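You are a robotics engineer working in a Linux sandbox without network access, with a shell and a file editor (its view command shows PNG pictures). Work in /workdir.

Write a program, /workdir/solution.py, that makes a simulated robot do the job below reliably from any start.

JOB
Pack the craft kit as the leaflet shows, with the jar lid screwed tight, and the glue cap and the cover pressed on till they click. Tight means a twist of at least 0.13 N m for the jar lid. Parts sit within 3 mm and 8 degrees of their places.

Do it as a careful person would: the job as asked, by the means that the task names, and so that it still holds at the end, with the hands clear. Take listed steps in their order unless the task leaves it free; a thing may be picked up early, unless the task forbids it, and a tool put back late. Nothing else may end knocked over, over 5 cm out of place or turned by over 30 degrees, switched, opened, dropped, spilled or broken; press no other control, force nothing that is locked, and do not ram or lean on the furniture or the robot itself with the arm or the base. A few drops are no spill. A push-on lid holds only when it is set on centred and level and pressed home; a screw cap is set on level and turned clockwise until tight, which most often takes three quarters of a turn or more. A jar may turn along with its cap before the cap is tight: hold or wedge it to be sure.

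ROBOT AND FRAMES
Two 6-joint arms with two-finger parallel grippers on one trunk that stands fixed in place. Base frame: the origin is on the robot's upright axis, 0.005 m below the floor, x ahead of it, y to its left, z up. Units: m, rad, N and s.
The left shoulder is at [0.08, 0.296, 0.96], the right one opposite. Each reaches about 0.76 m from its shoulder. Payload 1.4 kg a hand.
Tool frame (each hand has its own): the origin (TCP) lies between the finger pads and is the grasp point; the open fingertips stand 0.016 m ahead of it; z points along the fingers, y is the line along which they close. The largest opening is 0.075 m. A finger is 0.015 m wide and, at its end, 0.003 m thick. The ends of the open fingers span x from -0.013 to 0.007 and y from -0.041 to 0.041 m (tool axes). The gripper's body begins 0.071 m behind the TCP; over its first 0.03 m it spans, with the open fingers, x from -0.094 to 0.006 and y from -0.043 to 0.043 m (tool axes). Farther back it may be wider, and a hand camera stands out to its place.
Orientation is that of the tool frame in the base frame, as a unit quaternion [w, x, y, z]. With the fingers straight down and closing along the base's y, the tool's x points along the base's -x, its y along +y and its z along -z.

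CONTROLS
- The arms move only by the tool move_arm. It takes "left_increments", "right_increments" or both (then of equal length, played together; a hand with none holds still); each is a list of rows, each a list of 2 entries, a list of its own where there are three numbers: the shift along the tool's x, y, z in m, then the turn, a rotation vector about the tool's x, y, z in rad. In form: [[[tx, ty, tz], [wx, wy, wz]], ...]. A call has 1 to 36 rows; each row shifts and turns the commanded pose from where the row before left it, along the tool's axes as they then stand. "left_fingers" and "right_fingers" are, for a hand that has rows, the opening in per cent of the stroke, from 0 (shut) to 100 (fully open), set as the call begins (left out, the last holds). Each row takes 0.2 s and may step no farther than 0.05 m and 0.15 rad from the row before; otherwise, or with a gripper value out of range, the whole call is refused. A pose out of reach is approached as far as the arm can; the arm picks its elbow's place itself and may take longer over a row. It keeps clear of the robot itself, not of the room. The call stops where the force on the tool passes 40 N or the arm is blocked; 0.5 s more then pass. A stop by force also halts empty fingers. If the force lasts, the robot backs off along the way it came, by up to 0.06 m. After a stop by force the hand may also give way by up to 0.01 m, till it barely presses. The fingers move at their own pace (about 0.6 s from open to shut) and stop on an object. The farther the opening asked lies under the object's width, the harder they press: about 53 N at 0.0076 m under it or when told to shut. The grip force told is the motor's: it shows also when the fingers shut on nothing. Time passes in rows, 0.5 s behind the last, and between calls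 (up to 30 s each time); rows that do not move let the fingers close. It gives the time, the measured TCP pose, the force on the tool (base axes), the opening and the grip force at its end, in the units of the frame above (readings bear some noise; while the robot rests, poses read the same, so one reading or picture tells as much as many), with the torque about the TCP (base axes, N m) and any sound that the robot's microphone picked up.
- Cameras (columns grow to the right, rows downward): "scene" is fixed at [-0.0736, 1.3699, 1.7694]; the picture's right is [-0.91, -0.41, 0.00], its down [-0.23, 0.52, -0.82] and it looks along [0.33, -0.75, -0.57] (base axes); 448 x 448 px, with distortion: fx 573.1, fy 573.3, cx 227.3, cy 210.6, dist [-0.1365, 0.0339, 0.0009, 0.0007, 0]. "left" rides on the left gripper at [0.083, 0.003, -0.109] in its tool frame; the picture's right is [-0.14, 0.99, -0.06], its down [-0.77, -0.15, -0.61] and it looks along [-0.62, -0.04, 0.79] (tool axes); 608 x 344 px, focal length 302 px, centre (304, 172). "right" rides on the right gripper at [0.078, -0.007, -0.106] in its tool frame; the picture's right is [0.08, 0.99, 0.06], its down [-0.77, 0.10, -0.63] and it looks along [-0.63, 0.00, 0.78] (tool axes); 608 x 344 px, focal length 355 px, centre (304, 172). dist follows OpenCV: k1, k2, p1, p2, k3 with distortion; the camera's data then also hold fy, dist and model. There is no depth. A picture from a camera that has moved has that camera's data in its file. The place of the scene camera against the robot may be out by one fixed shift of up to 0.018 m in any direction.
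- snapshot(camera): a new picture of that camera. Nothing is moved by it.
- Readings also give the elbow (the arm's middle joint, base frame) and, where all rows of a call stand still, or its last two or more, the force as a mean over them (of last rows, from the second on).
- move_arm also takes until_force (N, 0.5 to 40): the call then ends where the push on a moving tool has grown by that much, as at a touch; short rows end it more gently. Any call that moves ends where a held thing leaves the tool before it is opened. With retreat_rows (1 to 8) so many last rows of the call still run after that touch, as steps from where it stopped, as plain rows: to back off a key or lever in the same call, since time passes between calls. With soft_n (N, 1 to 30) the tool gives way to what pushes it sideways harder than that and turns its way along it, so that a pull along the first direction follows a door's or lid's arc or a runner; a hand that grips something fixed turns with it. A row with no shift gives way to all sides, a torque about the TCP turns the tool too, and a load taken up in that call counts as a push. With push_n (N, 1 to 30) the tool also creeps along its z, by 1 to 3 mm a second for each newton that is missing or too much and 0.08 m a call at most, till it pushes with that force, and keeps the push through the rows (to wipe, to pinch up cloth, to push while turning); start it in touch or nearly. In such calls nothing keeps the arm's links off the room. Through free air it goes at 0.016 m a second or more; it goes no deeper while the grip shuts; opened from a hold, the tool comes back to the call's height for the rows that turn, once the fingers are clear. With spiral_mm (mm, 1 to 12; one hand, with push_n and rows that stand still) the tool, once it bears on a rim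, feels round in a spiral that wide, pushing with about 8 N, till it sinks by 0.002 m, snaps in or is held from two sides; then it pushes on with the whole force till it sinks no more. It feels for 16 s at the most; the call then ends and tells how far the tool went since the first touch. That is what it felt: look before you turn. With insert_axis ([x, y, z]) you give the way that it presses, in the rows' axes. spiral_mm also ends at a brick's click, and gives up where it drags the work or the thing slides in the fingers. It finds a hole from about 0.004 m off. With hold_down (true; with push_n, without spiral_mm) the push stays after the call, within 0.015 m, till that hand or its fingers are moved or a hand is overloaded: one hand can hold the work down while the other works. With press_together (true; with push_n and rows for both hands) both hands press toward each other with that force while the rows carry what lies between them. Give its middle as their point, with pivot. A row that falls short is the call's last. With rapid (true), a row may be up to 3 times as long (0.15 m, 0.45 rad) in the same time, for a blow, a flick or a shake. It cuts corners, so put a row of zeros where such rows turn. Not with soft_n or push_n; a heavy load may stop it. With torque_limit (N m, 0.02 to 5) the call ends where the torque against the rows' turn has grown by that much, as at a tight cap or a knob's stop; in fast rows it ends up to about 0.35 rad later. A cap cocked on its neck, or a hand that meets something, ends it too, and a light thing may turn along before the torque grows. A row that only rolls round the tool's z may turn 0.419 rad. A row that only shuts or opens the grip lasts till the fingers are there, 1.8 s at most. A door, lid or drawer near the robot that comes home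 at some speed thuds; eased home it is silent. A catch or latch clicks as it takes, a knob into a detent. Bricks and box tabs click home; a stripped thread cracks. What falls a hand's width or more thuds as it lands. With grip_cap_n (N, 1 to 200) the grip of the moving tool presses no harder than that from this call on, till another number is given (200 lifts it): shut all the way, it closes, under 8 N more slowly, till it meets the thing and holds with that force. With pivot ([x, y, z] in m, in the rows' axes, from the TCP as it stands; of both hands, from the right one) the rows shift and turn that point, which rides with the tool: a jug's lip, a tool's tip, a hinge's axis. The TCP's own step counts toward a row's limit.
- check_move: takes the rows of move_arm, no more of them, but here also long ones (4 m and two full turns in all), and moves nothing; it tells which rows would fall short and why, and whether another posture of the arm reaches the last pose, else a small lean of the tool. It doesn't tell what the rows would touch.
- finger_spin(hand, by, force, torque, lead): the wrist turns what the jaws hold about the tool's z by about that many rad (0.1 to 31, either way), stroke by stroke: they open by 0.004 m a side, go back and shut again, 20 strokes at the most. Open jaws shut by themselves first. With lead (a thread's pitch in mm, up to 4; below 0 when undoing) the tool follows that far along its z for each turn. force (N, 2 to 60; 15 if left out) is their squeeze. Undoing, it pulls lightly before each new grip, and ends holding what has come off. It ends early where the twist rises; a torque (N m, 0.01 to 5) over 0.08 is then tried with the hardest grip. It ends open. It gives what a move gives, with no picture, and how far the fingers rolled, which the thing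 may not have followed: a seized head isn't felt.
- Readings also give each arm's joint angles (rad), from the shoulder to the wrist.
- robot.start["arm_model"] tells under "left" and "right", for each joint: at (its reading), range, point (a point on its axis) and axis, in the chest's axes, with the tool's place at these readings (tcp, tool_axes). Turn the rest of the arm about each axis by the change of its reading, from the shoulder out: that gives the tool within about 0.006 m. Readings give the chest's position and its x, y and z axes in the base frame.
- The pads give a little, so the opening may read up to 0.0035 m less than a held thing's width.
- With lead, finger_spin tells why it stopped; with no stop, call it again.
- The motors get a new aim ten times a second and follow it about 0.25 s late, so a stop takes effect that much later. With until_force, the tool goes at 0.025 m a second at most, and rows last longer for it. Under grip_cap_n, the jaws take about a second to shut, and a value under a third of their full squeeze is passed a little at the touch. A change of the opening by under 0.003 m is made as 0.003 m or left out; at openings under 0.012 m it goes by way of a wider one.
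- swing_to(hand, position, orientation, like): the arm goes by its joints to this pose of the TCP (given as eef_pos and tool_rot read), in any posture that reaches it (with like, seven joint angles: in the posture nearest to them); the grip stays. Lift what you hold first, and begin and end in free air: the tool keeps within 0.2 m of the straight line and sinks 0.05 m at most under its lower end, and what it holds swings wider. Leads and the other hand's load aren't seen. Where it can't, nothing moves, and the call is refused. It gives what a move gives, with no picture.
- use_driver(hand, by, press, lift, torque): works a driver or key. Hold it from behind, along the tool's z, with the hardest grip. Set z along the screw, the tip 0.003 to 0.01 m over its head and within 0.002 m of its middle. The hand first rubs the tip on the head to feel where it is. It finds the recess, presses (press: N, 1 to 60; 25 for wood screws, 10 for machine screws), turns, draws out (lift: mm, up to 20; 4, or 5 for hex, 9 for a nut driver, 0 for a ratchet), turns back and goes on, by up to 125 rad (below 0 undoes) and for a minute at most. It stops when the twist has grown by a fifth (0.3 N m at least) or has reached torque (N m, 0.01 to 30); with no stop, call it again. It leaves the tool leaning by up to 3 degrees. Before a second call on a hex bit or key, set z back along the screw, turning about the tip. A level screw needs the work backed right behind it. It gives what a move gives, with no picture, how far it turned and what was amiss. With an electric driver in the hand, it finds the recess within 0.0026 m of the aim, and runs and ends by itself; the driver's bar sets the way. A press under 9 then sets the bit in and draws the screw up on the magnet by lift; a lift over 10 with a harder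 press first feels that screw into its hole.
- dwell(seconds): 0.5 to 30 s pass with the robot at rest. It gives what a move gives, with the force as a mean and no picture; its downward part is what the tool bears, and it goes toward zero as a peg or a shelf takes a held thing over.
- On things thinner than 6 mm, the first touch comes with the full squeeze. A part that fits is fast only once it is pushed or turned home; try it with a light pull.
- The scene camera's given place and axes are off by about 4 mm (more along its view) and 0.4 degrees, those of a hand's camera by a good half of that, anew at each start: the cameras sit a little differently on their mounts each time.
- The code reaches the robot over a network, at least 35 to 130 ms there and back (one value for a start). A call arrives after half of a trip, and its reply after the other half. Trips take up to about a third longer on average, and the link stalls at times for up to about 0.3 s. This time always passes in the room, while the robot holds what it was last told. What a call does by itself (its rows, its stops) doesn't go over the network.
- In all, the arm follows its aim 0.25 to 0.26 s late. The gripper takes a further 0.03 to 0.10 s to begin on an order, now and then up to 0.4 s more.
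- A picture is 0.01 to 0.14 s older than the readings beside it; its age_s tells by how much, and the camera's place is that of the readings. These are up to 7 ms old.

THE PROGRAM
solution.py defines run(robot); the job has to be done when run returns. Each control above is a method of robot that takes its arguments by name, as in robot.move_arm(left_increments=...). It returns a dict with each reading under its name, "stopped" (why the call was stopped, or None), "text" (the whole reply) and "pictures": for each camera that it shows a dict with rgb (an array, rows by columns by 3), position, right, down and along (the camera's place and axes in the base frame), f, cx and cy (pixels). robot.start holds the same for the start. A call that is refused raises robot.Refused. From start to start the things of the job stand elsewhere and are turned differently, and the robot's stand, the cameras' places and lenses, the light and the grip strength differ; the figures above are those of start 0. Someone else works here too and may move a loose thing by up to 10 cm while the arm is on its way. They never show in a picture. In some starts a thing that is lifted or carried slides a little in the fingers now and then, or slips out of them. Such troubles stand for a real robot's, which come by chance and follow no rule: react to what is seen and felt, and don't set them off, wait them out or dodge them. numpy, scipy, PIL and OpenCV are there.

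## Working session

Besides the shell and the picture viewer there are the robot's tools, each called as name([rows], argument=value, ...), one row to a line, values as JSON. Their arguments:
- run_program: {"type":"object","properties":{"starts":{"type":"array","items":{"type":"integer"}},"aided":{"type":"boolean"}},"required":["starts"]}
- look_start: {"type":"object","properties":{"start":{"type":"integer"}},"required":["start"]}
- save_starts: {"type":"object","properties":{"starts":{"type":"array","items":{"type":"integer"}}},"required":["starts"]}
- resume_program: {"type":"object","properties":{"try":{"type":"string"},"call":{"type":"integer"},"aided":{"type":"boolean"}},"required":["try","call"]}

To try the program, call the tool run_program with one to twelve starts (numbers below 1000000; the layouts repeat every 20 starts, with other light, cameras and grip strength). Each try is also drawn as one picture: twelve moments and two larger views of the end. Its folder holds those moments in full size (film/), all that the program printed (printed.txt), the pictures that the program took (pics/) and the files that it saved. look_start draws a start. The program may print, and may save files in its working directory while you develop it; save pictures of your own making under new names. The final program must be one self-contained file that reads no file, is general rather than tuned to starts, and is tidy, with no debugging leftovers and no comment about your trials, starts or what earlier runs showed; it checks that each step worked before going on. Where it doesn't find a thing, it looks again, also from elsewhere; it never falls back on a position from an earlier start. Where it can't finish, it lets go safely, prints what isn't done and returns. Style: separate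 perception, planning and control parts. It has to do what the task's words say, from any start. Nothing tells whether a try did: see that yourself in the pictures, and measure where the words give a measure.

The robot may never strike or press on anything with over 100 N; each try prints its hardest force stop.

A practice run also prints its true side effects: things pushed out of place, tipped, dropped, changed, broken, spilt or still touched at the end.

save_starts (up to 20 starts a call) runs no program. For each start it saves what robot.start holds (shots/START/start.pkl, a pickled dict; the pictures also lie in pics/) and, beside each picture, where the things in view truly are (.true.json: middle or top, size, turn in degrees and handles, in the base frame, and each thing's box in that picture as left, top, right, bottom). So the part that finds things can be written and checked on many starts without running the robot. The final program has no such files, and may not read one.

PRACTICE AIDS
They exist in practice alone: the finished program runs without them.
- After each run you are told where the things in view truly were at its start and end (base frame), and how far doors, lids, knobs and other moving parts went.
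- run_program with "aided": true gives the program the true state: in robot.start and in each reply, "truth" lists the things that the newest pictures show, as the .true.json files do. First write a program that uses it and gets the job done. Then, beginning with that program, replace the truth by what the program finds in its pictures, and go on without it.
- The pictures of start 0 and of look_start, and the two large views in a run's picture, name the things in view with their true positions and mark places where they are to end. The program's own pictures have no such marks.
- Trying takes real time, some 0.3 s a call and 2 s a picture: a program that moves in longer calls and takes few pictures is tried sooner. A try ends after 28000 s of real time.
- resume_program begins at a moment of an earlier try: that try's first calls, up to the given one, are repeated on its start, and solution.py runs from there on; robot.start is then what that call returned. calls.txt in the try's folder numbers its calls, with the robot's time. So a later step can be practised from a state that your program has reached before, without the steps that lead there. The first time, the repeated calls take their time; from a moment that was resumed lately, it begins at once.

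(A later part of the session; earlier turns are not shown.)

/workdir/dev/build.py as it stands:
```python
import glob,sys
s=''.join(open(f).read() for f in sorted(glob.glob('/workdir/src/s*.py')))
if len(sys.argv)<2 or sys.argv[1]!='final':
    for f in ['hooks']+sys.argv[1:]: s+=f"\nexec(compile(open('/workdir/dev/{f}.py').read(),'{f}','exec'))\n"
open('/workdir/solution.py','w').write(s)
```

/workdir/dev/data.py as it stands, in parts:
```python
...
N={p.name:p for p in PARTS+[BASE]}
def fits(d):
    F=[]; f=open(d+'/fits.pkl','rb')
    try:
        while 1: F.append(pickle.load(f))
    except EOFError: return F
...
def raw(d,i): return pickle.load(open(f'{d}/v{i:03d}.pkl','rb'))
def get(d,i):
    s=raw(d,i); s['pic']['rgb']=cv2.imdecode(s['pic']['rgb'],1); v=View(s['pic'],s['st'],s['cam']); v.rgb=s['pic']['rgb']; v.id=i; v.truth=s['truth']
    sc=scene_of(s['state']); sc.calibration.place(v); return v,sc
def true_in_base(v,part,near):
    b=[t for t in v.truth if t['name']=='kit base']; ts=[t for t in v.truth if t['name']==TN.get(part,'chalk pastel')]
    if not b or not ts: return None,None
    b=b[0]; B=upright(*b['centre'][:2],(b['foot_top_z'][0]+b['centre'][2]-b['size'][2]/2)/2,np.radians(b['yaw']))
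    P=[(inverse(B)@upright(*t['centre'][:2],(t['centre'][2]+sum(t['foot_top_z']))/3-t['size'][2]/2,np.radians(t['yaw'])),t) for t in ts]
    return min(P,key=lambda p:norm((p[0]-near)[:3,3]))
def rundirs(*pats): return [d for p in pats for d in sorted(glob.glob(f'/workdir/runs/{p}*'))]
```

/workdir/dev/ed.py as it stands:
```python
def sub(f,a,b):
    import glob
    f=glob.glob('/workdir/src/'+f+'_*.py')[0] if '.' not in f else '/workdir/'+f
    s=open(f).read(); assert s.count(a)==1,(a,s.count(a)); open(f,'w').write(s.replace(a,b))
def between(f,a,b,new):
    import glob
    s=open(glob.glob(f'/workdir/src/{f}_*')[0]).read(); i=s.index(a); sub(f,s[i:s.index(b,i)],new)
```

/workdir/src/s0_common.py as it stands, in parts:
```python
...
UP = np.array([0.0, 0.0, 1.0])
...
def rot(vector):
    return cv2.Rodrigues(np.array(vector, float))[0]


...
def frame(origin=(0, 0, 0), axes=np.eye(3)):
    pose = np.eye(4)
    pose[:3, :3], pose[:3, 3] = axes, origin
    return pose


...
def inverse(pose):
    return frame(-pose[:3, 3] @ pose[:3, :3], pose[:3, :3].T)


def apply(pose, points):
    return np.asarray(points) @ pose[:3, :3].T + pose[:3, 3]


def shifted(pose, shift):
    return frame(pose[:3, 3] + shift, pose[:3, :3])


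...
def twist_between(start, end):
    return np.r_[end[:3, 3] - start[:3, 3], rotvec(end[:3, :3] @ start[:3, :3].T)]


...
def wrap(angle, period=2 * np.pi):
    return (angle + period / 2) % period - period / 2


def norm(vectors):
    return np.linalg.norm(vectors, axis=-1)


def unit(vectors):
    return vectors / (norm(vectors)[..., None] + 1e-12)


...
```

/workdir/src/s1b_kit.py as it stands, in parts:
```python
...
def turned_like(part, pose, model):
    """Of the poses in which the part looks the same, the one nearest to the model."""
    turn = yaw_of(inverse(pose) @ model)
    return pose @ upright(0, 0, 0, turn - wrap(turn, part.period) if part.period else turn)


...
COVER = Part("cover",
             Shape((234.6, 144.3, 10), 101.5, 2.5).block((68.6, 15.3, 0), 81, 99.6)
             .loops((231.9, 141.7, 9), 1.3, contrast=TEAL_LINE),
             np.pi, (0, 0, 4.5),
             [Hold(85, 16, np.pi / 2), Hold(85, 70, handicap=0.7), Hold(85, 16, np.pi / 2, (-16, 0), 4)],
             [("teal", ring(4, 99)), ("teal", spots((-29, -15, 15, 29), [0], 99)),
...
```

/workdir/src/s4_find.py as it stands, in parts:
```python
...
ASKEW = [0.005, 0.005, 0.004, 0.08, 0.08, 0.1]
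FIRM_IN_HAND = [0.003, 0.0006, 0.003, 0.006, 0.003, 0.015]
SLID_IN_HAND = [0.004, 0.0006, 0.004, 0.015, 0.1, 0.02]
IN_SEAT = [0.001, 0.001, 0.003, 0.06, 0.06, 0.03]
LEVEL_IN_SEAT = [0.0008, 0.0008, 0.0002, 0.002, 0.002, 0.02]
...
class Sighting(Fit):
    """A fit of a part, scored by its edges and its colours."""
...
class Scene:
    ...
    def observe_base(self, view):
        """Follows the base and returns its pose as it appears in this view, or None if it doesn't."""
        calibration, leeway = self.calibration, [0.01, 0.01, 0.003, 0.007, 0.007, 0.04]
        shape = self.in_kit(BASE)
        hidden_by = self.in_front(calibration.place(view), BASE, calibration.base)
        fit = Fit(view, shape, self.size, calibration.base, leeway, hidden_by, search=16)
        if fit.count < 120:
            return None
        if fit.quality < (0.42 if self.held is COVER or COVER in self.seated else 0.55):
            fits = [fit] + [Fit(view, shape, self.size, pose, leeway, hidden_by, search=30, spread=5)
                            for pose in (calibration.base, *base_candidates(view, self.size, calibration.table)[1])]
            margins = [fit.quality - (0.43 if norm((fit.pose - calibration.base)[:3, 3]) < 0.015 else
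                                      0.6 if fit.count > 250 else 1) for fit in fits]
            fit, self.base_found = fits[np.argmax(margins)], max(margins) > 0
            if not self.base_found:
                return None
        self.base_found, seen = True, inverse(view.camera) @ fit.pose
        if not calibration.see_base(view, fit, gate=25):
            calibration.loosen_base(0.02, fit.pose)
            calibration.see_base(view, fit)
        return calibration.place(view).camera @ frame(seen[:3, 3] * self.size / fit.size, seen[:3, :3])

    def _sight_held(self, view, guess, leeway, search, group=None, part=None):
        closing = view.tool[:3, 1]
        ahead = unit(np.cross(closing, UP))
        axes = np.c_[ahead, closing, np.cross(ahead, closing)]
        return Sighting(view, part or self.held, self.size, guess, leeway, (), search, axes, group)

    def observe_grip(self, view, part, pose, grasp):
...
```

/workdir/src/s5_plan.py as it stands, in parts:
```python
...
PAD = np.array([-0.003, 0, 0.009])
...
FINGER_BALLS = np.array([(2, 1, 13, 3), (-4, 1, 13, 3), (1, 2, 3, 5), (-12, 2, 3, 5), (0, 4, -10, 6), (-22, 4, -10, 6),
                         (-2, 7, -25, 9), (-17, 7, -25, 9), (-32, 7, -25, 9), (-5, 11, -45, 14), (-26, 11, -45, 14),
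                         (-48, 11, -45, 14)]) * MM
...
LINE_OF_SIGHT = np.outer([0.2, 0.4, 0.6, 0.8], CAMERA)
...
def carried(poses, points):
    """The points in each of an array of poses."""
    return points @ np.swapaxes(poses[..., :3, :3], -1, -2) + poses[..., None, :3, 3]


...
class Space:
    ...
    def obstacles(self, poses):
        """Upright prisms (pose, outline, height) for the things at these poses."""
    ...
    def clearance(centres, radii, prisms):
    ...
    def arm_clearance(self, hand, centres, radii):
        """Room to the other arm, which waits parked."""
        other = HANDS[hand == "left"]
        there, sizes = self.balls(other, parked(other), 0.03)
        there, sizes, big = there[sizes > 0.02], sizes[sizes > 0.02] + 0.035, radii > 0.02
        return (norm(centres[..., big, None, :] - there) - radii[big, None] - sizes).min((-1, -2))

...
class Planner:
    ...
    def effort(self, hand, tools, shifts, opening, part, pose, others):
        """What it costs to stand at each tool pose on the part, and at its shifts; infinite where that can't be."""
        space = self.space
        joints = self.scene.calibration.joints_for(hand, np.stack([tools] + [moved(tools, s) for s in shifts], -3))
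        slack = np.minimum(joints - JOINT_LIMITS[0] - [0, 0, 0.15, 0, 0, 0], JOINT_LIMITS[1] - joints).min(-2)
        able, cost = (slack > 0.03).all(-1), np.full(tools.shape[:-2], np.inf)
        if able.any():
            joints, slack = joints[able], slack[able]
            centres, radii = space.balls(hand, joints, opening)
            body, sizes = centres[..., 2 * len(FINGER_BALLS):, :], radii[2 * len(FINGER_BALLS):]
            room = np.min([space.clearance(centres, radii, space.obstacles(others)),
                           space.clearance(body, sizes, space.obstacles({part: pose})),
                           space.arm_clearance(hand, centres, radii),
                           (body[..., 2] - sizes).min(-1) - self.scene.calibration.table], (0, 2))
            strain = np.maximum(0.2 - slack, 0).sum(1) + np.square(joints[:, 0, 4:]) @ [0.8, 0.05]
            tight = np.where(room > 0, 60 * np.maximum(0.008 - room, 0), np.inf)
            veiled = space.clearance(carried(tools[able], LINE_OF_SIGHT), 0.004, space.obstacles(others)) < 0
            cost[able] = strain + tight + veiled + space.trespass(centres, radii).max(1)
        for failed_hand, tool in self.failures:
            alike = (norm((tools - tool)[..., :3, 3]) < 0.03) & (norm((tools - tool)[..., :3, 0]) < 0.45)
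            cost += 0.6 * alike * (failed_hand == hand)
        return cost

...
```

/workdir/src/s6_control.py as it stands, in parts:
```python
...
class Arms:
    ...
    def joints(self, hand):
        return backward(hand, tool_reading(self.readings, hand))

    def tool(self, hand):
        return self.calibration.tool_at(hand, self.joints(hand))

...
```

View /workdir/v/a.png

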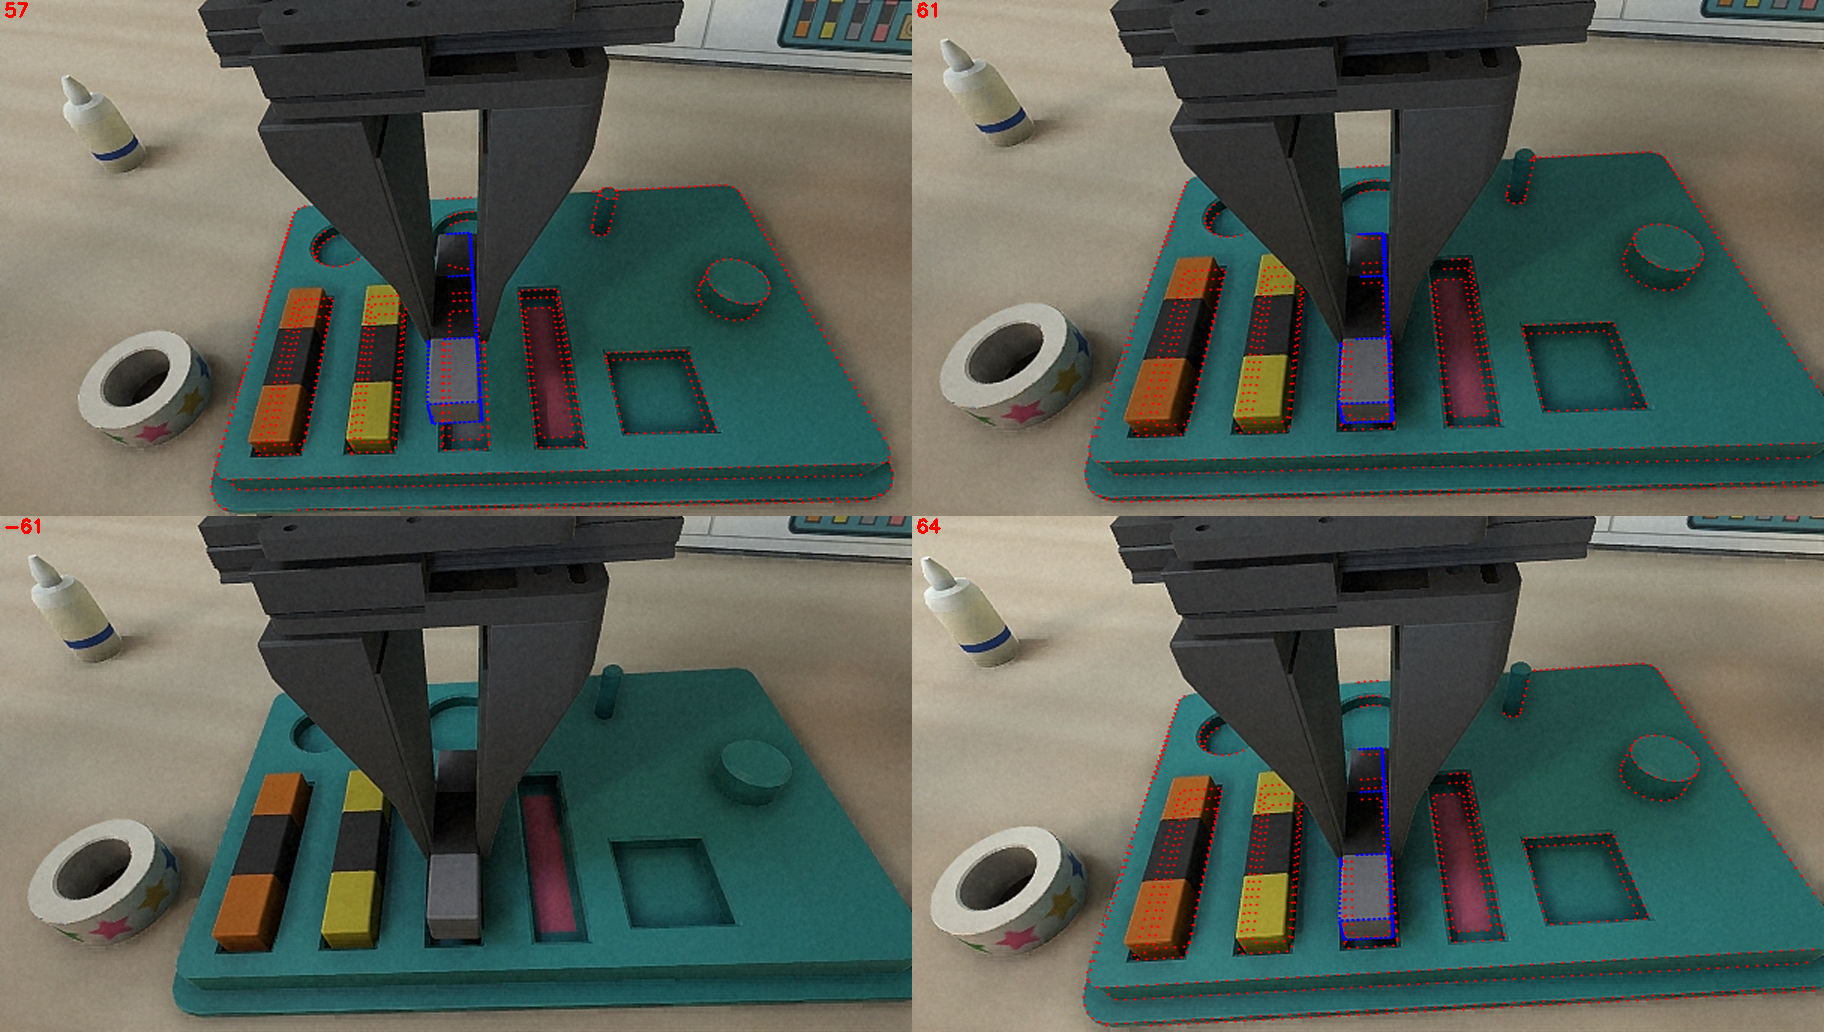

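```bash
cd /workdir/dev; cat hooks.py; cat ../src/s3_calib.py
```

```text
# dev only: logs to log.txt, keeps views (views.pkl) and planner states (state_CALL.pkl)
import pickle,time,traceback
np.set_printoptions(suppress=True,precision=1,linewidth=220)
_H=dict(n=0,pic=0,f=None,depth=0)
def LOG(*a):
    if _H['f'] is None: _H['f']=open('log.txt','w',buffering=1)
    print(*a,file=_H['f'])
def TW(a,b): return twist_between(a,b)*([1000]*3+[57.3]*3)
class _R:
    def __init__(s,r): s.r=r; s.start=r.start; s.Refused=r.Refused
    def __getattr__(s,name):
        def f(**kw):
            _H['n']+=1; r=getattr(s.r,name)(**kw)
            if name=='snapshot':
                _H['pic']+=1; _H['last']=r; LOG(f"  #{_H['n']} pic {_H['pic']}"); return r
            h=kw.get('hand') or ('left' if 'left_increments' in kw else 'right')
            ex=' | '.join(l for l in r['text'].split('\n') if not l.startswith(('time','left_','right_','chest','left joints allow','right joints allow','head')))
            o={k:v for k,v in kw.items() if not k.endswith(('increments','axis','fingers'))}
            LOG(f"  {'!' if ex else ''}#{_H['n']} {name[:4]} {h[0]} n{len(kw.get(h+'_increments',[]))} t{r.get('time')}",np.array(r[h+'_eef_pos'])*1000,'F',np.array(r[h+'_wrist_force']),'Mz',r[h+'_moment'][2],'o',r[h+'_opening'],o or '',ex)
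            return r
        return f
def _wrap(cls,name,after=None,before=None):
    g=getattr(cls,name)
    def f(s,*a,**k):
        if before: before(s,*a,**k)
        r=g(s,*a,**k)
        if after: after(s,r,*a,**k)
        return r
    setattr(cls,name,f)
def _look(s,v,h):
    v.id=_H['pic']; pic=dict(_H['last']['pictures'][h]); pic['rgb']=cv2.imencode('.png',pic['rgb'])[1]
    pickle.dump(dict(pic=pic,st={k:x for k,x in s.readings.items() if k not in('pictures','truth','text')},cam=h,truth=_H['last'].get('truth'),state=_state(_H['P'])),open(f'v{v.id:03d}.pkl','wb'))
_wrap(Arms,'look',_look)
def _f0(s,h,path,*a,**k): _H['f0']=(h,s.joints(h),path[-1].copy(),s.slack[h].copy(),_H['n'])
def _f1(s,r,h,*a,**k): pickle.dump((*_H['f0'],s.slack[h].copy(),s.joints(h),s.push,s.load(h),k.get('rest',1)),open('follow.pkl','ab'))
_wrap(Arms,'follow',_f1,_f0)
_SH={id(p.shape):p.name for p in PARTS+[BASE]}
def _fit(s,r,*a,**k):
    sh=s.shape.members[0][0] if isinstance(s.shape,Group) else s.shape
    if _H['depth'] or not s.count or id(sh) not in _SH: return
    LOG(f"    fit {s.view.id} {_SH[id(sh)]} q{s.quality:.2f} c{getattr(s,'colours',1):.2f} sh{s.share:.2f} n{s.count}",TW(s.guess,s.pose))
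    pickle.dump((s.view.id,_SH[id(sh)],inverse(s.view.camera)@s.pose,s.size),open('fits.pkl','ab'))
_wrap(Sighting,'__init__',_fit); _wrap(Fit,'__init__',lambda s,r,*a,**k:type(s) is Fit and _fit(s,r))
def _in(s,*a,**k): _H['depth']+=1
def _out(s,r,*a,**k):
    _H['depth']-=1
    if len(a)>1: LOG(' FIND',{p.name:(s.loose[p][:2,3]*1000).round().tolist() if p in s.loose else None for p in a[1]})
_wrap(Scene,'find_parts',_out,_in); _wrap(Scene,'find_base',_out,_in)
def _state(P):
    sc=P.scene; C=sc.calibration
    return dict(state=C.state.copy(),cov=C.covariance.copy(),mounts=C.mounts,loose={p.name:x for p,x in sc.loose.items()},seated={p.name:x for p,x in sc.seated.items()},held=sc.held and sc.held.name,in_hand=sc.in_hand,fast=[p.name for p in sc.fast],foot=P.space.footprints,working=P.working)
def _ex(s,m):
    pickle.dump(_state(s),open(f"state_{_H['n']}.pkl",'wb'))
    LOG(f"MOVE @{_H['n']} {m.part.name} {m.kind} {m.hand} lean{np.arccos(min(1,-m.grasp[2,2]))*57:.0f} w{m.hold and m.hold.width} cost{m.cost:.1f}",m.start[:2,3]*1000,m.goal[:2,3]*1000,f'cpu{time.process_time():.0f}')
_wrap(Packer,'execute',before=_ex)
_TN={STAMP:'stamp block',SPOOL:'yarn spool',ROLL:'sticker roll',BOTTLE:'glue bottle',JAR:'glitter jar',CAP:'bottle cap',LID:'jar lid',COVER:'kit cover',BASE:'kit base'}
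def TRUE(part):
    T=_H['last'].get('truth') or []; b=[t for t in T if t['name']=='kit base']; ts=[t for t in T if t['name']==_TN.get(part,'chalk pastel')]
    if not b or not ts: return ''
    b=b[0]; R=rot(UP*np.radians(b['yaw'])); k=b['size'][0]/0.24
    d,t=min(((((np.array(t['centre'])-b['centre'])@R*1000-part.seat*k)[:2],t) for t in ts),key=lambda x:norm(x[0]))
    return f"TRUE {d} z{(np.array(t['foot_top_z'])-b['foot_top_z'][0])*1000-part.seat[2]*k} tilt{t['tilt']} yaw{t['yaw']-b['yaw']}"
_wrap(Packer,'gauge',lambda s,r,m,**a:LOG(' gauge'+'S'*len(a),TW(r[2],r[1]),TRUE(m.part)))
_wrap(Packer,'execute',lambda s,r,m:m.kind in('seat','screw','press') and LOG(' DONE',m.part.name,TRUE(m.part),*([round(s.screwed,1),LID in s.scene.fast]*(m.kind=='screw'))))
_wrap(Scene,'observe_seated',lambda s,r,v,p,b:LOG(' seated' if r else ' DOUBT',p.name,r,TRUE(p)))
_wrap(Scene,'fingertips_over',lambda s,r,*a:LOG(f' gauge tips {r*1000:.1f}'))
_wrap(Fit,'departure',lambda s,r:LOG(f'    dep {r:.2f}'))
_si=Setback.__init__
def _sb(s,*a): LOG('SETBACK' if 'torque grew' not in a[0] else ' torque',*a); _si(s,*a)
Setback.__init__=_sb
def restore(P,st):
    N={p.name:p for p in PARTS}; C=P.calibration; sc=P.scene
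    C.state,C.covariance,C.mounts=st['state'].copy(),st['cov'].copy(),st['mounts']; sc.loose={N[n]:x for n,x in st['loose'].items()}; sc.seated={N[n]:(st['seated'][n] if isinstance(st['seated'],dict) else N[n].seat) for n in st['seated']}; sc.base_found=True
    sc.fast={N[n] for n in st.get('fast',['glue cap'])}; sc.held=N.get(st['held']); sc.in_hand=st['in_hand']; P.space.footprints=st['foot']; P.space.learn(); P.working=st['working']
def MAIN(P): P.pack()
def run(robot):
    _H.update(n=0,pic=0,f=None,depth=0); P=_H['P']=Packer(_R(robot))
    try: MAIN(P)
    except Exception: LOG('CRASH',traceback.format_exc()); print(traceback.format_exc()[-400:])
    LOG('END',[p.name for p in P.scene.undone()],f'cpu{time.process_time():.0f}')
class Calibration:
    """Kalman filter over the arms' errors, the kit's scale and the base's pose, fed with sightings of the base."""

    ARM = {"left": slice(0, 12), "right": slice(12, 24)}  # joint offsets, sag per lever, camera turn
    TRUNK, BASE, SCALE = slice(24, 30), slice(30, 34), 34
    CHEST = frame((0, 0, 0.96))
    PLAY = np.diag(np.square([0.001, 0.0012, 0.001, 0.003, 0.003, 0.003]))

    def __init__(self):
        arm = [0] * 6 + [0.01, 0.01, 0.05] + [0] * 3
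        arm_spread = [0.012] * 3 + [0.04, 0.03, 0.03] + [0.015, 0.015, 0.05] + [0.003] * 3
        self.state = np.array(2 * arm + [0, 0, 0, 0, -0.01, 0] + [0.5, 0, 0.74, 0] + [0.97])
        self.covariance = np.diag(np.square(2 * arm_spread + [0.01, 0.004, 0.003, 0.006, 0.01, 0.003] +
                                            [1, 1, 0.015, 3] + [0.03]))
        self.mounts = {}

    @property
    def base(self):
        return upright(*self.state[self.BASE])

    @property
    def table(self):
        return self.state[self.BASE][2]

    @property
    def size(self):
        """Metres per nominal millimetre of the kit."""
        return self.state[self.SCALE] * MM

    def _trunk(self, state):
        return nudged(self.CHEST, state[self.TRUNK]) @ inverse(self.CHEST)

    def _joint_errors(self, hand, joints, state):
        arm = state[self.ARM[hand]]
        tool, chain = forward(hand, joints)
        middle = tool[..., :3, 3] + tool[..., :3, :3] @ [-0.03, 0, -0.12]
        levers = ((middle[..., None, :] - chain[..., :3, :]) * turns(2, joints[..., 0])[..., None, :, 0]).sum(-1)
        return arm[:6] + (levers * arm[6:9]) @ np.eye(6)[1:4]

    def tool_at(self, hand, joints, state=None):
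        """Where the tool truly is at these joint readings."""
        state = self.state if state is None else state
        return self._trunk(state) @ forward(hand, joints + self._joint_errors(hand, joints, state))[0]

    def joints_for(self, hand, poses):
        """The joint readings at which the tool truly is at these poses."""
        joints = backward(hand, inverse(self._trunk(self.state)) @ poses)
        readings = joints - self._joint_errors(hand, joints - self.state[self.ARM[hand]][:6], self.state)
        readings[..., 2] *= joints[..., 2] > 0
        return readings

    def _rig(self, view, state):
        mount = frame(axes=rot(state[self.ARM[view.hand]][9:])) @ self.mounts.get(view.hand, view.given_mount)
        return self.tool_at(view.hand, view.joints, state), mount

    def place(self, view):
        view.place(*self._rig(view, self.state))
        return view

    def see_fingers(self, view):
        """Measures where the camera sits against the open fingertips; returns whether they were made out."""
        fingers = Shape(disc(1), 0, 1.0)
        for side in (-1, 1):
            fingers.lines(*((np.array(FINGERTIP) + [0, view.opening / 2 / MM, 0]) * [1, side, 1]))
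        view.place(np.eye(4), view.given_mount)
        view.free[:] = 1
        fit = Fit(view, fingers, MM, np.eye(4), [0.003] * 3 + [1e-5] * 3, search=18)
        self.mounts[view.hand] = inverse(fit.pose if fit.quality > 0.55 else np.eye(4)) @ view.given_mount
        return fit.quality > 0.55

    def loosen_base(self, spread, pose=None):
        """Allows for the base having moved by about this much, to the pose if one is given."""
        index = self.BASE.start + np.array([0, 1, 3])
        if pose is not None:
            self.state[index] = pose[0, 3], pose[1, 3], yaw_of(pose)
        self.covariance[index, index] += np.square([spread, spread, 8 * spread])

    def see_base(self, view, fit, gate=60):
        """Takes a sighting in, unless it is at odds with what is known."""
        seen = inverse(view.camera) @ fit.pose

        def miss(state):
            tool, mount = self._rig(view, state)
            scaled = frame(seen[:3, 3] * state[self.SCALE] * MM / fit.size, seen[:3, :3])
            return twist_between(upright(*state[self.BASE]), tool @ mount @ scaled)

        lever = np.eye(6)
        lever[:3, 3:] = np.cross(np.eye(3), fit.pose[:3, 3] - view.camera[:3, 3]).T
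        noise, state = fit.covariance + lever @ self.PLAY @ lever.T, self.state
        for _ in range(2):
            here = miss(state)
            slope = np.array([miss(state + step) - here for step in 1e-4 * np.eye(len(state))]).T / 1e-4
            surprise = -here - slope @ (self.state - state)
            weight = np.linalg.inv(slope @ self.covariance @ slope.T + noise)
            gain = self.covariance @ slope.T @ weight
            state = self.state + gain @ surprise
        if surprise @ weight @ surprise > gate:
            return False
        covariance = self.covariance - gain @ slope @ self.covariance
        self.state, self.covariance = state, (covariance + covariance.T) / 2
        return True
```

```bash
cd /workdir/dev; cat > t_hand.py <<'E'
from data import *
import sys
np.set_printoptions(suppress=True,precision=1,linewidth=200)
ALL=collections.defaultdict(list)
for d in rundirs(*sys.argv[1:]):
    F=collections.defaultdict(dict)
    for f in fits(d): F[f[0]][f[1]]=f
    seg=[];last=None
    def flush():
        if len(seg)>=2:
            a=np.array([s[2] for s in seg]); m=a.mean(0); ALL[seg[0][1].split()[-1]].append(m)
            if 'chalk' in seg[0][1]: print(d[-12:],seg[0][0],seg[0][1][:4],seg[0][3][0],len(seg),'true',m[:3],'fit',m[3:6],'err xz pitch',m[6:])
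        seg.clear()
    for i in sorted(F):
        st=raw(d,i)['state']; h=st['held']
        if h!=last: flush()
        last=h
        if not h or h not in F[i] or 'base' not in F[i]: continue
        v,sc=get(d,i); p=N[h]; B=v.camera@F[i]['base'][2]; P=v.camera@F[i][h][2]
        T,t=true_in_base(v,p,inverse(B)@P)
        if T is None: continue
        off=T[:3,3]-p.seat*sc.size
        if norm(off[:2])>0.01 or off[2]<(p.entry+1)*sc.size: continue
        T=turned_like(p,B@T,P); c=v.tool[:3,1]; a=unit(np.cross(c,UP)); mid=apply(v.tool,PAD)
        def rel(X):
            g=apply(X,UP*apply(inverse(X),mid)[2]); cl=X[:3,:3].T@c
            return [(g-mid)@c*1000,wrap(np.arctan2(cl[1],cl[0]),np.pi/2)*57.3*bool(p.period),cl[2]*57.3]
        e=twist_between(T,P)
        seg.append((i,h,rel(T)+rel(P)+[e[:3]@a*1000,e[2]*1000,e[3:]@c*57],v.hand))
    flush()
np.set_printoptions(precision=2)
for k,a in ALL.items():
    a=np.array(a); print(k,len(a),'true rms',np.sqrt((a[:,:2]**2).mean(0)),'fit-true rms',np.sqrt(((a[:,3:5]-a[:,:2])**2).mean(0)),'half',np.sqrt(((a[:,3:5]/2-a[:,:2])**2).mean(0)),'x z mean',a[:,6:8].mean(0),'sd',a[:,6:8].std(0))
E
python t_hand.py 024 025 028
```

```text
024_start100 43 oran l 2 true [-0.9  0.5  0.4] fit [0.2 0.4 0.6] err xz pitch [ 0.  -0.4 -0.1]
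024_start100 50 yell l 4 true [ 0.5 -0.1  0.4] fit [-0.1  0.9  0.4] err xz pitch [ 0.1 -0.8 -0.1]
024_start100 59 grey l 2 true [0.  0.2 0.2] fit [-0.2  1.1  0.5] err xz pitch [-0.5 -0.3  0. ]
024_start100 67 pink l 2 true [-0.5  0.1 -0.2] fit [0.1 0.7 0.2] err xz pitch [-0.2 -0.4  0.2]
024_start102 45 oran r 2 true [1.  0.8 0.3] fit [ 0.1 -0.   0.2] err xz pitch [-0.2 -0.4 -0.1]
024_start102 52 yell r 2 true [0.6 0.4 0. ] fit [-0.   0.1  0.1] err xz pitch [-0.9 -0.1 -0. ]
024_start102 64 grey r 3 true [ 0.6  0.8 -0.2] fit [ 0.2 -0.1 -0. ] err xz pitch [-0.7 -0.1  0. ]
024_start102 72 pink r 2 true [-0.7 -1.   0.2] fit [-0.1 -0.2  0.3] err xz pitch [-0.8  0.3  0.1]
024_start103 41 oran l 12 true [ 0.2 -0.   0.1] fit [0.2 0.1 0.2] err xz pitch [-0.3  0.   0.1]
024_start103 63 oran l 3 true [ 0.1  0.2 -0.1] fit [ 0.1  0.4 -0.1] err xz pitch [-1.1  0.   0.2]
024_start103 78 yell l 10 true [ 0.   0.1 -0.2] fit [ 0.1  0.3 -0. ] err xz pitch [-0.2  0.2 -0.5]
024_start103 97 yell l 4 true [-0.9 -0.6  0.1] fit [0.1 0.3 0.2] err xz pitch [ 0.1  0.4 -0. ]
024_start103 106 grey l 11 true [-0.4 -0.2 -0. ] fit [0.1 0.4 0.1] err xz pitch [-0.  -0.1  0. ]
024_start103 126 grey l 2 true [-0.2  0.   0.4] fit [0.2 0.3 0.3] err xz pitch [0.  0.  0.2]
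024_start103 168 pink r 12 true [-0.5  0.4  1. ] fit [-0.3  0.8  1.1] err xz pitch [-0.1  0.3  0.2]
024_start103 189 pink r 5 true [-0.8  0.   0.6] fit [-0.2  0.5  0.7] err xz pitch [-0.3  0.2  0. ]
024_start107 25 oran l 3 true [-0.6 -0.3 -0.1] fit [ 0.1 -0.4 -0. ] err xz pitch [-0.2  0.3 -0. ]
024_start107 38 yell l 13 true [-0.5  0.2 -1.1] fit [ 0.4 -1.1 -1.2] err xz pitch [ 0.1 -0.2 -0. ]
024_start107 61 yell l 4 true [-0.3  0.   0. ] fit [-0.1 -0.1 -0.2] err xz pitch [ 0.1 -0.7  0.1]
024_start107 75 grey l 2 true [-0.9 -0.   0. ] fit [ 0.1 -0.3  0.1] err xz pitch [ 0.3 -0.7 -0.1]
024_start107 82 pink l 16 true [-0.6  0.  -1.2] fit [ 0.3 -0.8 -1.3] err xz pitch [ 0.1 -0.1  0. ]
024_start107 108 pink l 4 true [-0.3  0.4 -0. ] fit [ 0.1 -0.4  0.1] err xz pitch [ 0.5 -0.4 -0. ]
024_start114 39 oran l 3 true [ 0.5  0.8 -0.3] fit [ 0.1  0.3 -0.4] err xz pitch [-0.8  0.1  0.1]
024_start114 47 yell r 3 true [-0.   1.2 -0.4] fit [-0.   0.5 -0.6] err xz pitch [-0.2  0.1 -0.1]
024_start114 61 grey l 3 true [-0.  -0.4 -0.2] fit [ 0.2  0.1 -0.3] err xz pitch [-0.2 -0.2  0.1]
024_start114 69 pink l 3 true [ 0.5  0.5 -0.2] fit [ 0.2  0.1 -0.3] err xz pitch [-0.3  0.1 -0.1]
024_start118 58 oran l 2 true [0.4 0.6 0.2] fit [-0.   0.7  0.3] err xz pitch [-0.2 -0.6  0.1]
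024_start118 65 yell r 2 true [0.7 0.3 0.2] fit [-0.2  0.5  0.5] err xz pitch [ 0.1 -0.2  0.1]
024_start118 79 grey l 3 true [-0.2  0.   0.3] fit [-0.1  0.8  0.4] err xz pitch [-0.3 -0.4  0.1]
024_start118 87 pink r 2 true [0.1 0.5 0.3] fit [-0.1  0.6  0.6] err xz pitch [ 0.9 -0.9  0.1]
025_start101 37 oran r 6 true [ 0.8  0.4 -0.4] fit [ 0.3 -0.4 -0.5] err xz pitch [ 0.1 -0.3 -0. ]
025_start101 51 yell l 3 true [ 0.  -0.2  0. ] fit [ 0.  -0.2  0. ] err xz pitch [ 0.3 -0.3 -0. ]
025_start101 60 grey l 5 true [-0.4 -0.3  0. ] fit [ 0.  -0.1 -0.2] err xz pitch [ 0.3 -0.9  0.1]
025_start101 70 pink l 13 true [-0.1 -0.1  0.1] fit [ 0.1 -0.4 -0.3] err xz pitch [-2.   0.8 -0.3]
025_start101 99 pink l 5 true [-0.6  0.5 -0.4] fit [ 0.5 -0.7 -0.6] err xz pitch [ 1.2 -0.9  0. ]
025_start104 35 oran l 2 true [ 0.   0.5 -0.1] fit [-0.1  0.4  0.1] err xz pitch [-0.2 -1.  -0.1]
025_start104 43 yell l 3 true [ 0.2  0.2 -0.1] fit [-0.   0.3 -0. ] err xz pitch [ 0.6 -1.1 -0.1]
025_start104 51 grey l 3 true [ 0.4  0.2 -0. ] fit [-0.1  0.   0. ] err xz pitch [ 0.7 -1.2 -0.2]
025_start104 59 pink l 2 true [0.1 0.2 1.1] fit [0.2 0.3 2.4] err xz pitch [ 0.6 -1.  -0.5]
025_start105 31 oran l 2 true [ 0.7 -0.4  0.7] fit [0.  0.8 0.8] err xz pitch [-0.1 -0.3  0.1]
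025_start105 38 yell r 5 true [-0.1  0.4  0.5] fit [-0.1  0.2  0.5] err xz pitch [-0.  -0.3 -0. ]
025_start105 48 grey l 2 true [0.7 0.1 1.2] fit [0.  0.4 1.1] err xz pitch [ 0.1 -0.4 -0.1]
025_start105 55 pink l 2 true [-0.4  0.6  0.2] fit [-0.1  0.5  0.5] err xz pitch [ 0.8 -0.5 -0.2]
025_start108 26 oran r 4 true [0.1 0.4 0.5] fit [-0.1  0.3  0.6] err xz pitch [ 0.2 -0.  -0. ]
025_start108 37 yell l 5 true [-0.9 -0.4 -0.3] fit [-0.2 -0.3 -0.3] err xz pitch [-0.1  0.6  0.1]
025_start108 48 grey r 4 true [0.5 0.2 0. ] fit [-0.1  0.2  0.1] err xz pitch [ 0.6 -0.2  0. ]
025_start108 57 pink l 2 true [-0.3 -0.2  0. ] fit [-0.4 -0.  -0.4] err xz pitch [-0.4  0.  -0.1]
025_start109 56 oran l 3 true [ 0.5 -0.3 -0.8] fit [ 0.6 -0.3 -0.9] err xz pitch [ 0.8  0.2 -0.1]
025_start109 64 yell l 4 true [ 0.2  0.  -1.2] fit [ 0.5 -0.1 -1.3] err xz pitch [0.5 0.3 0. ]
025_start109 73 grey r 3 true [-0.1 -0.9  0.3] fit [-0.   0.   0.3] err xz pitch [0.4 0.1 0. ]
025_start109 87 pink l 3 true [-0.3  0.1 -0.9] fit [ 0.6 -0.2 -1.1] err xz pitch [0.4 0.2 0.1]
025_start110 61 oran r 2 true [ 0.2 -1.2 -0.2] fit [-0.  -1.2 -0.1] err xz pitch [ 0.6 -0.1 -0.2]
025_start110 68 yell r 2 true [ 0.4 -0.2 -0.4] fit [-0.1 -0.9 -0.4] err xz pitch [-0.3 -0.4  0.1]
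025_start110 76 grey l 2 true [-0.1  0.4 -0.1] fit [ 0.4 -0.5  0. ] err xz pitch [-0.2 -0.2  0.1]
025_start110 88 pink r 2 true [-0.2 -1.4 -0.5] fit [-0.2 -0.5 -0.6] err xz pitch [-0.5 -0.3 -0.1]
028_start104 38 oran l 3 true [-0.7  0.7  0.3] fit [-0.1  0.9  0.6] err xz pitch [ 0.5 -0.2 -0.2]
028_start104 47 yell l 2 true [-0.7  0.5  0.6] fit [0.  0.8 0.5] err xz pitch [ 0.3 -0.8  0. ]
028_start104 55 grey l 4 true [0.3 0.3 0.1] fit [-0.1  0.5  0.3] err xz pitch [ 0.1 -1.2 -0. ]
028_start104 65 pink l 2 true [-0.   0.8  0.1] fit [0.  0.1 0.1] err xz pitch [ 0.8 -1.5  0.2]
028_start111 33 oran l 3 true [-0.3 -0.5  0.2] fit [-0.  -0.3  0.1] err xz pitch [-0.2 -0.1  0.1]
028_start111 48 yell r 2 true [-0.1 -0.1 -1. ] fit [ 0.  -0.4 -1. ] err xz pitch [ 0.6 -0.   0.2]
028_start111 56 grey r 3 true [-0.3 -0.1 -1.3] fit [-0.1 -0.2 -1.3] err xz pitch [-0.6  0.2  0.1]
028_start111 65 pink r 3 true [ 0.   0.3 -0.7] fit [ 0.1 -0.6 -0.8] err xz pitch [-0.5  0.1  0.1]
028_start112 32 oran r 2 true [0.8 0.3 0.7] fit [ 0.2 -0.4  0.6] err xz pitch [-0.2 -0.4 -0.1]
028_start112 40 yell r 3 true [-0.1 -0.   0.1] fit [-0.1  0.   0.3] err xz pitch [ 0.2 -0.4  0. ]
028_start112 49 grey r 3 true [ 0.4  0.5 -0. ] fit [-0.2  0.5  0. ] err xz pitch [ 1.3 -0.8  0. ]
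028_start112 58 pink r 4 true [0.2 0.7 0.2] fit [0.1 0.1 0.2] err xz pitch [ 0.4 -0.5  0.1]
028_start113 33 oran r 3 true [-0.6 -0.2 -0.6] fit [-0.4 -0.1 -0.8] err xz pitch [-0.8  0.5 -0.1]
028_start113 42 yell r 2 true [ 0.3  0.4 -0.9] fit [-0.2 -0.6 -1. ] err xz pitch [-1.4  0.6  0.1]
028_start113 57 grey r 12 true [-0.3  0.  -0.9] fit [ 1.3 -3.2 -1.1] err xz pitch [ 0.1 -0.1 -0. ]
028_start113 79 grey r 2 true [-0.5  0.4 -0.7] fit [ 1.  -1.5 -1. ] err xz pitch [ 0.7 -0.9 -0. ]
028_start113 87 pink r 5 true [-0.2 -0.3 -0.8] fit [ 0.3 -0.7 -0.8] err xz pitch [ 0.2 -0.7  0.1]
028_start115 26 oran l 2 true [ 0.4  0.4 -0.7] fit [ 0.4 -1.  -0.7] err xz pitch [-1.1 -0.7 -0. ]
028_start115 40 yell l 3 true [ 0.2  0.3 -0.5] fit [ 0.3 -0.8 -0.9] err xz pitch [-0.3 -0.8  0.1]
028_start115 50 grey l 2 true [-0.3  0.5 -0.7] fit [ 0.3 -0.5 -0.7] err xz pitch [ 0.1 -0.5  0.1]
028_start115 59 pink l 2 true [-0.9  0.6 -0.6] fit [ 0.5 -1.2 -0.8] err xz pitch [ 0.2 -0.8  0.2]
028_start116 26 oran l 3 true [ 0.   0.4 -0.7] fit [-0.1  0.2 -0.7] err xz pitch [ 0.8 -0.1 -0.2]
028_start116 36 yell l 2 true [ 0.2  0.2 -0.5] fit [ 0.  -0.1 -0.6] err xz pitch [ 0.4 -0.1  0.1]
028_start116 44 grey l 3 true [-0.5  0.7 -0.4] fit [-0.  -0.  -0.6] err xz pitch [ 0.3 -0.4 -0. ]
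028_start116 53 pink l 3 true [-0.1 -0.  -0.7] fit [ 0.  -0.1 -0.6] err xz pitch [-0.3 -0.4 -0.1]
028_start117 24 oran l 2 true [ 0.5  0.1 -0.3] fit [ 0.4 -0.5 -0.4] err xz pitch [-0.5 -0.6 -0.1]
028_start117 32 yell l 2 true [-0.4  0.1 -0.6] fit [ 0.3 -0.1 -0.7] err xz pitch [-0.3 -0.3 -0. ]
028_start117 40 grey r 2 true [ 0.3  0.2 -1.2] fit [-0.2 -0.9 -1.3] err xz pitch [-2.1  0.3  0.2]
028_start117 48 pink r 2 true [-0.2 -0.3 -1. ] fit [-0.1 -1.  -1.2] err xz pitch [-1.1  0.3  0.1]
028_start119 32 oran l 2 true [-0.2  0.5  0.3] fit [0.1 0.4 0.5] err xz pitch [-0.6 -0.5  0.2]
028_start119 40 yell l 2 true [0.6 0.3 0.9] fit [0.1 0.5 1.1] err xz pitch [-0.5  0.   0.2]
028_start119 48 grey r 3 true [ 0.4 -0.4  0.6] fit [-0.4  0.5  0.7] err xz pitch [-0.9 -0.3  0.1]
028_start119 57 pink l 3 true [0.5 0.3 0.4] fit [-0.   0.9  0.6] err xz pitch [-0.9  0.2  0.2]
chalk 88 true rms [0.46 0.46] fit-true rms [0.56 0.73] half [0.49 0.52] x z mean [-0.07 -0.26] sd [0.61 0.45]
stamp 20 true rms [0.38 0.44] fit-true rms [0.41 0.41] half [0.39 0.36] x z mean [-0.3  -0.14] sd [0.52 0.47]
spool 20 true rms [0.35 0.  ] fit-true rms [0.41 0.  ] half [0.37 0.  ] x z mean [-0.28  0.18] sd [0.57 0.48]
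roll 20 true rms [0.45 0.  ] fit-true rms [0.47 0.  ] half [0.46 0.  ] x z mean [-0.23  0.09] sd [0.46 0.33]
bottle 19 true rms [0.31 0.  ] fit-true rms [0.31 0.  ] half [0.31 0.  ] x z mean [-0.09  0.54] sd [0.49 0.35]
jar 18 true rms [0.31 0.  ] fit-true rms [0.3 0. ] half [0.3 0. ] x z mean [-0.46 -0.12] sd [0.45 0.34]
cap 17 true rms [0.38 0.  ] fit-true rms [0.44 0.  ] half [0.41 0.  ] x z mean [-0.1  -0.49] sd [0.48 0.61]
lid 19 true rms [0.58 0.  ] fit-true rms [0.58 0.  ] half [0.58 0.  ] x z mean [-0.29  0.04] sd [0.43 0.61]
cover 15 true rms [0.86 0.29] fit-true rms [0.89 0.29] half [0.87 0.28] x z mean [-0.45  0.31] sd [0.67 0.52]
```

```bash
cd /workdir/dev; cat > t_hand2.py <<'E'
from data import *
import sys
np.set_printoptions(suppress=True,precision=2,linewidth=200)
ALL=collections.defaultdict(list)
V={'old':[0.003,0.0006,0.003,0.006,0.003,0.015],'rot':[0.003,0.0006,0.003,1e-4,0.003,1e-4],'all':[0.003,1e-5,0.003,1e-4,0.003,1e-4]}
for d in rundirs(*sys.argv[1:]):
    F=collections.defaultdict(dict)
    for f in fits(d): F[f[0]][f[1]]=f
    last=None
    for i in sorted(F):
        st=raw(d,i)['state']; h=st['held']
        if h!=last: n=0
        last=h
        if not h or h=='cover' or h not in F[i] or 'base' not in F[i] or n>1: continue
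        v,sc=get(d,i); p=N[h]; B=v.camera@F[i]['base'][2]; P=v.camera@F[i][h][2]
        T,t=true_in_base(v,p,inverse(B)@P)
        if T is None: continue
        off=T[:3,3]-p.seat*sc.size
        if norm(off[:2])>0.01 or off[2]<(p.entry+1)*sc.size: continue
        n+=1
        T=turned_like(p,B@T,P); c=v.tool[:3,1]; a=unit(np.cross(c,UP)); mid=apply(v.tool,PAD)
        cl=P[:3,:3].T@c; ang=np.arctan2(cl[1],cl[0]); ang-=wrap(ang,np.pi/2)*bool(p.period)
        w=np.cross(P[:3,:3]@[np.cos(ang),np.sin(ang),0],c); G=frame(mid,rot(w))@frame(-mid)@P; G=shifted(G,-c*((G[:3,3]-mid)@c))
        for k,L in V.items():
            X=G
            for _ in range(6): s=Sighting(v,p,sc.size,X,L,(),0,np.c_[a,c,np.cross(a,c)]); X=s.pose
            e=twist_between(T,X); hh=UP*p.shape.height/2*sc.size; m=(apply(X,hh)-apply(T,hh))*1000
            ALL[h.split()[-1],k].append([m@a,m@c,m[2],e[5]*57*bool(p.period),s.quality,(apply(X,hh)-mid)@c*1000,(X[:3,2]@c)*57])
for k,a in sorted(ALL.items()):
    a=np.array(a); print(k,len(a),'mean',a.mean(0),'sd',a.std(0),'qmin %.2f'%a[:,4].min())
E
python t_hand2.py 024 025 028
```

```text
('bottle', 'all') 38 mean [ 0.04 -0.14  0.4   0.    0.79 -0.   -0.  ] sd [0.61 0.35 0.45 0.   0.04 0.01 0.  ] qmin 0.67
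('bottle', 'old') 38 mean [ 0.06 -0.16  0.4   0.    0.8  -0.02 -0.03] sd [0.58 0.36 0.38 0.   0.04 0.08 0.23] qmin 0.68
('bottle', 'rot') 38 mean [ 0.05 -0.16  0.42  0.    0.79 -0.02 -0.  ] sd [0.58 0.35 0.39 0.   0.04 0.08 0.  ] qmin 0.67
('cap', 'all') 34 mean [-0.14 -0.07 -0.43  0.    0.75  0.    0.  ] sd [0.57 0.44 0.72 0.   0.05 0.   0.  ] qmin 0.59
('cap', 'old') 34 mean [-0.15 -0.07 -0.39  0.    0.76 -0.   -0.02] sd [0.6  0.5  0.74 0.   0.05 0.22 0.2 ] qmin 0.60
('cap', 'rot') 34 mean [-0.14 -0.07 -0.42  0.    0.76 -0.01 -0.  ] sd [0.59 0.49 0.72 0.   0.05 0.2  0.  ] qmin 0.63
('chalk', 'all') 176 mean [ 0.17  0.02 -0.54  0.13  0.75  0.01  0.  ] sd [0.77 0.55 0.7  0.47 0.06 0.02 0.  ] qmin 0.51
('chalk', 'old') 176 mean [-0.05  0.09 -0.28  0.14  0.8   0.07 -0.08] sd [0.83 0.63 0.65 0.7  0.05 0.32 0.79] qmin 0.62
('chalk', 'rot') 176 mean [ 0.02  0.08 -0.35  0.13  0.78  0.06  0.  ] sd [0.76 0.59 0.63 0.48 0.05 0.22 0.  ] qmin 0.57
('jar', 'all') 36 mean [-0.42  0.03  0.13  0.    0.64  0.    0.  ] sd [0.47 0.38 0.3  0.   0.04 0.   0.  ] qmin 0.54
('jar', 'old') 36 mean [-0.4   0.04  0.13  0.    0.64  0.01  0.01] sd [0.46 0.37 0.31 0.   0.04 0.06 0.24] qmin 0.53
('jar', 'rot') 36 mean [-0.41  0.04  0.13  0.    0.64  0.01  0.  ] sd [0.46 0.37 0.31 0.   0.04 0.06 0.  ] qmin 0.54
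('lid', 'all') 40 mean [-0.25 -0.33  0.01  0.    0.76 -0.   -0.  ] sd [0.54 0.52 0.59 0.   0.04 0.   0.  ] qmin 0.70
('lid', 'old') 40 mean [-0.25 -0.35 -0.    0.    0.77 -0.02 -0.31] sd [0.53 0.49 0.61 0.   0.04 0.1  0.32] qmin 0.70
('lid', 'rot') 40 mean [-0.25 -0.36  0.    0.    0.77 -0.03 -0.  ] sd [0.53 0.49 0.61 0.   0.04 0.1  0.  ] qmin 0.70
('roll', 'all') 40 mean [-0.25 -0.03  0.08  0.    0.78 -0.   -0.  ] sd [0.51 0.52 0.36 0.   0.04 0.   0.  ] qmin 0.70
('roll', 'old') 40 mean [-0.23 -0.05  0.08  0.    0.79 -0.02 -0.11] sd [0.51 0.53 0.36 0.   0.04 0.06 0.31] qmin 0.69
('roll', 'rot') 40 mean [-0.24 -0.05  0.09  0.    0.79 -0.02 -0.  ] sd [0.5  0.53 0.36 0.   0.04 0.06 0.  ] qmin 0.70
('spool', 'all') 40 mean [-0.28  0.08  0.16  0.    0.73  0.    0.  ] sd [0.58 0.46 0.54 0.   0.04 0.01 0.  ] qmin 0.66
('spool', 'old') 40 mean [-0.28  0.1   0.16  0.    0.74  0.02 -0.04] sd [0.59 0.5  0.53 0.   0.03 0.14 0.29] qmin 0.68
('spool', 'rot') 40 mean [-0.27  0.1   0.16  0.    0.74  0.03 -0.  ] sd [0.59 0.5  0.53 0.   0.04 0.14 0.  ] qmin 0.68
('stamp', 'all') 40 mean [-0.25 -0.04 -0.19  0.17  0.74  0.   -0.  ] sd [0.6  0.44 0.56 0.52 0.06 0.01 0.  ] qmin 0.60
('stamp', 'old') 40 mean [-0.29 -0.06 -0.19 -0.02  0.75 -0.02  0.05] sd [0.63 0.47 0.55 0.54 0.06 0.11 0.36] qmin 0.59
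('stamp', 'rot') 40 mean [-0.3  -0.03 -0.17  0.17  0.75  0.01 -0.  ] sd [0.65 0.46 0.56 0.52 0.06 0.11 0.  ] qmin 0.59
```

```bash
cd /workdir/dev; python - <<'E'
from ed import *
sub('s4','''FIRM_IN_HAND = [0.003, 0.0006, 0.003, 0.006, 0.003, 0.015]
SLID_IN_HAND = [0.004, 0.0006, 0.004, 0.015, 0.1, 0.02]
''','''FIRM_IN_HAND = [0.003, 0.0005, 0.003, 0.0001, 0.003, 0.0001]
SLID_IN_HAND = [0.004, 0.0005, 0.004, 0.0001, 0.1, 0.0001]
COVER_SWAY = np.array([0, 0, 0, 0.01, 0, 0.015])
''')
sub('s4','''        return Sighting(view, part or self.held, self.size, guess, leeway, (), search, axes, group)
''','''        leeway = leeway + COVER_SWAY * (self.held is COVER)
        return Sighting(view, part or self.held, self.size, guess, leeway, (), search, axes, group)
''')
sub('s4','''        if fit.count < 120:
''','''        if fit.count < (60 if self.held and fit.quality > 0.65 else 120):
''')
sub('s5','''            body, sizes = centres[..., 2 * len(FINGER_BALLS):, :], radii[2 * len(FINGER_BALLS):]
            room = np.min([space.clearance(centres, radii, space.obstacles(others)),
                           space.clearance(body, sizes, space.obstacles({part: pose})),
                           space.arm_clearance(hand, centres, radii),
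                           (body[..., 2] - sizes).min(-1) - self.scene.calibration.table], (0, 2))
            strain = np.maximum(0.2 - slack, 0).sum(1) + np.square(joints[:, 0, 4:]) @ [0.8, 0.05]
            tight = np.where(room > 0, 60 * np.maximum(0.008 - room, 0), np.inf)
            veiled = space.clearance(carried(tools[able], LINE_OF_SIGHT), 0.004, space.obstacles(others)) < 0
''','''            fingers, things = np.arange(len(radii)) < 2 * len(FINGER_BALLS), space.obstacles(others)
            body, sizes = centres[..., ~fingers, :], radii[~fingers]
            rooms = np.min([space.clearance(body, sizes, things),
                            space.clearance(centres[..., fingers, :], radii[fingers], things),
                            space.clearance(body, sizes, space.obstacles({part: pose})),
                            space.arm_clearance(hand, centres, radii),
                            (body[..., 2] - sizes).min(-1) - self.scene.calibration.table], 2)
            strain = np.maximum(0.2 - slack, 0).sum(1) + np.square(joints[:, 0, 4:]) @ [0.8, 0.05]
            tight = 60 * np.maximum(0.008 - rooms.min(0), 0) + 80 * np.maximum(0.012 - rooms[0], 0)
            tight[rooms.min(0) <= 0] = np.inf
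            veiled = space.clearance(carried(tools[able], LINE_OF_SIGHT), 0.004, things) < 0
''')
E
python build.py
```

```text
(no output)
```

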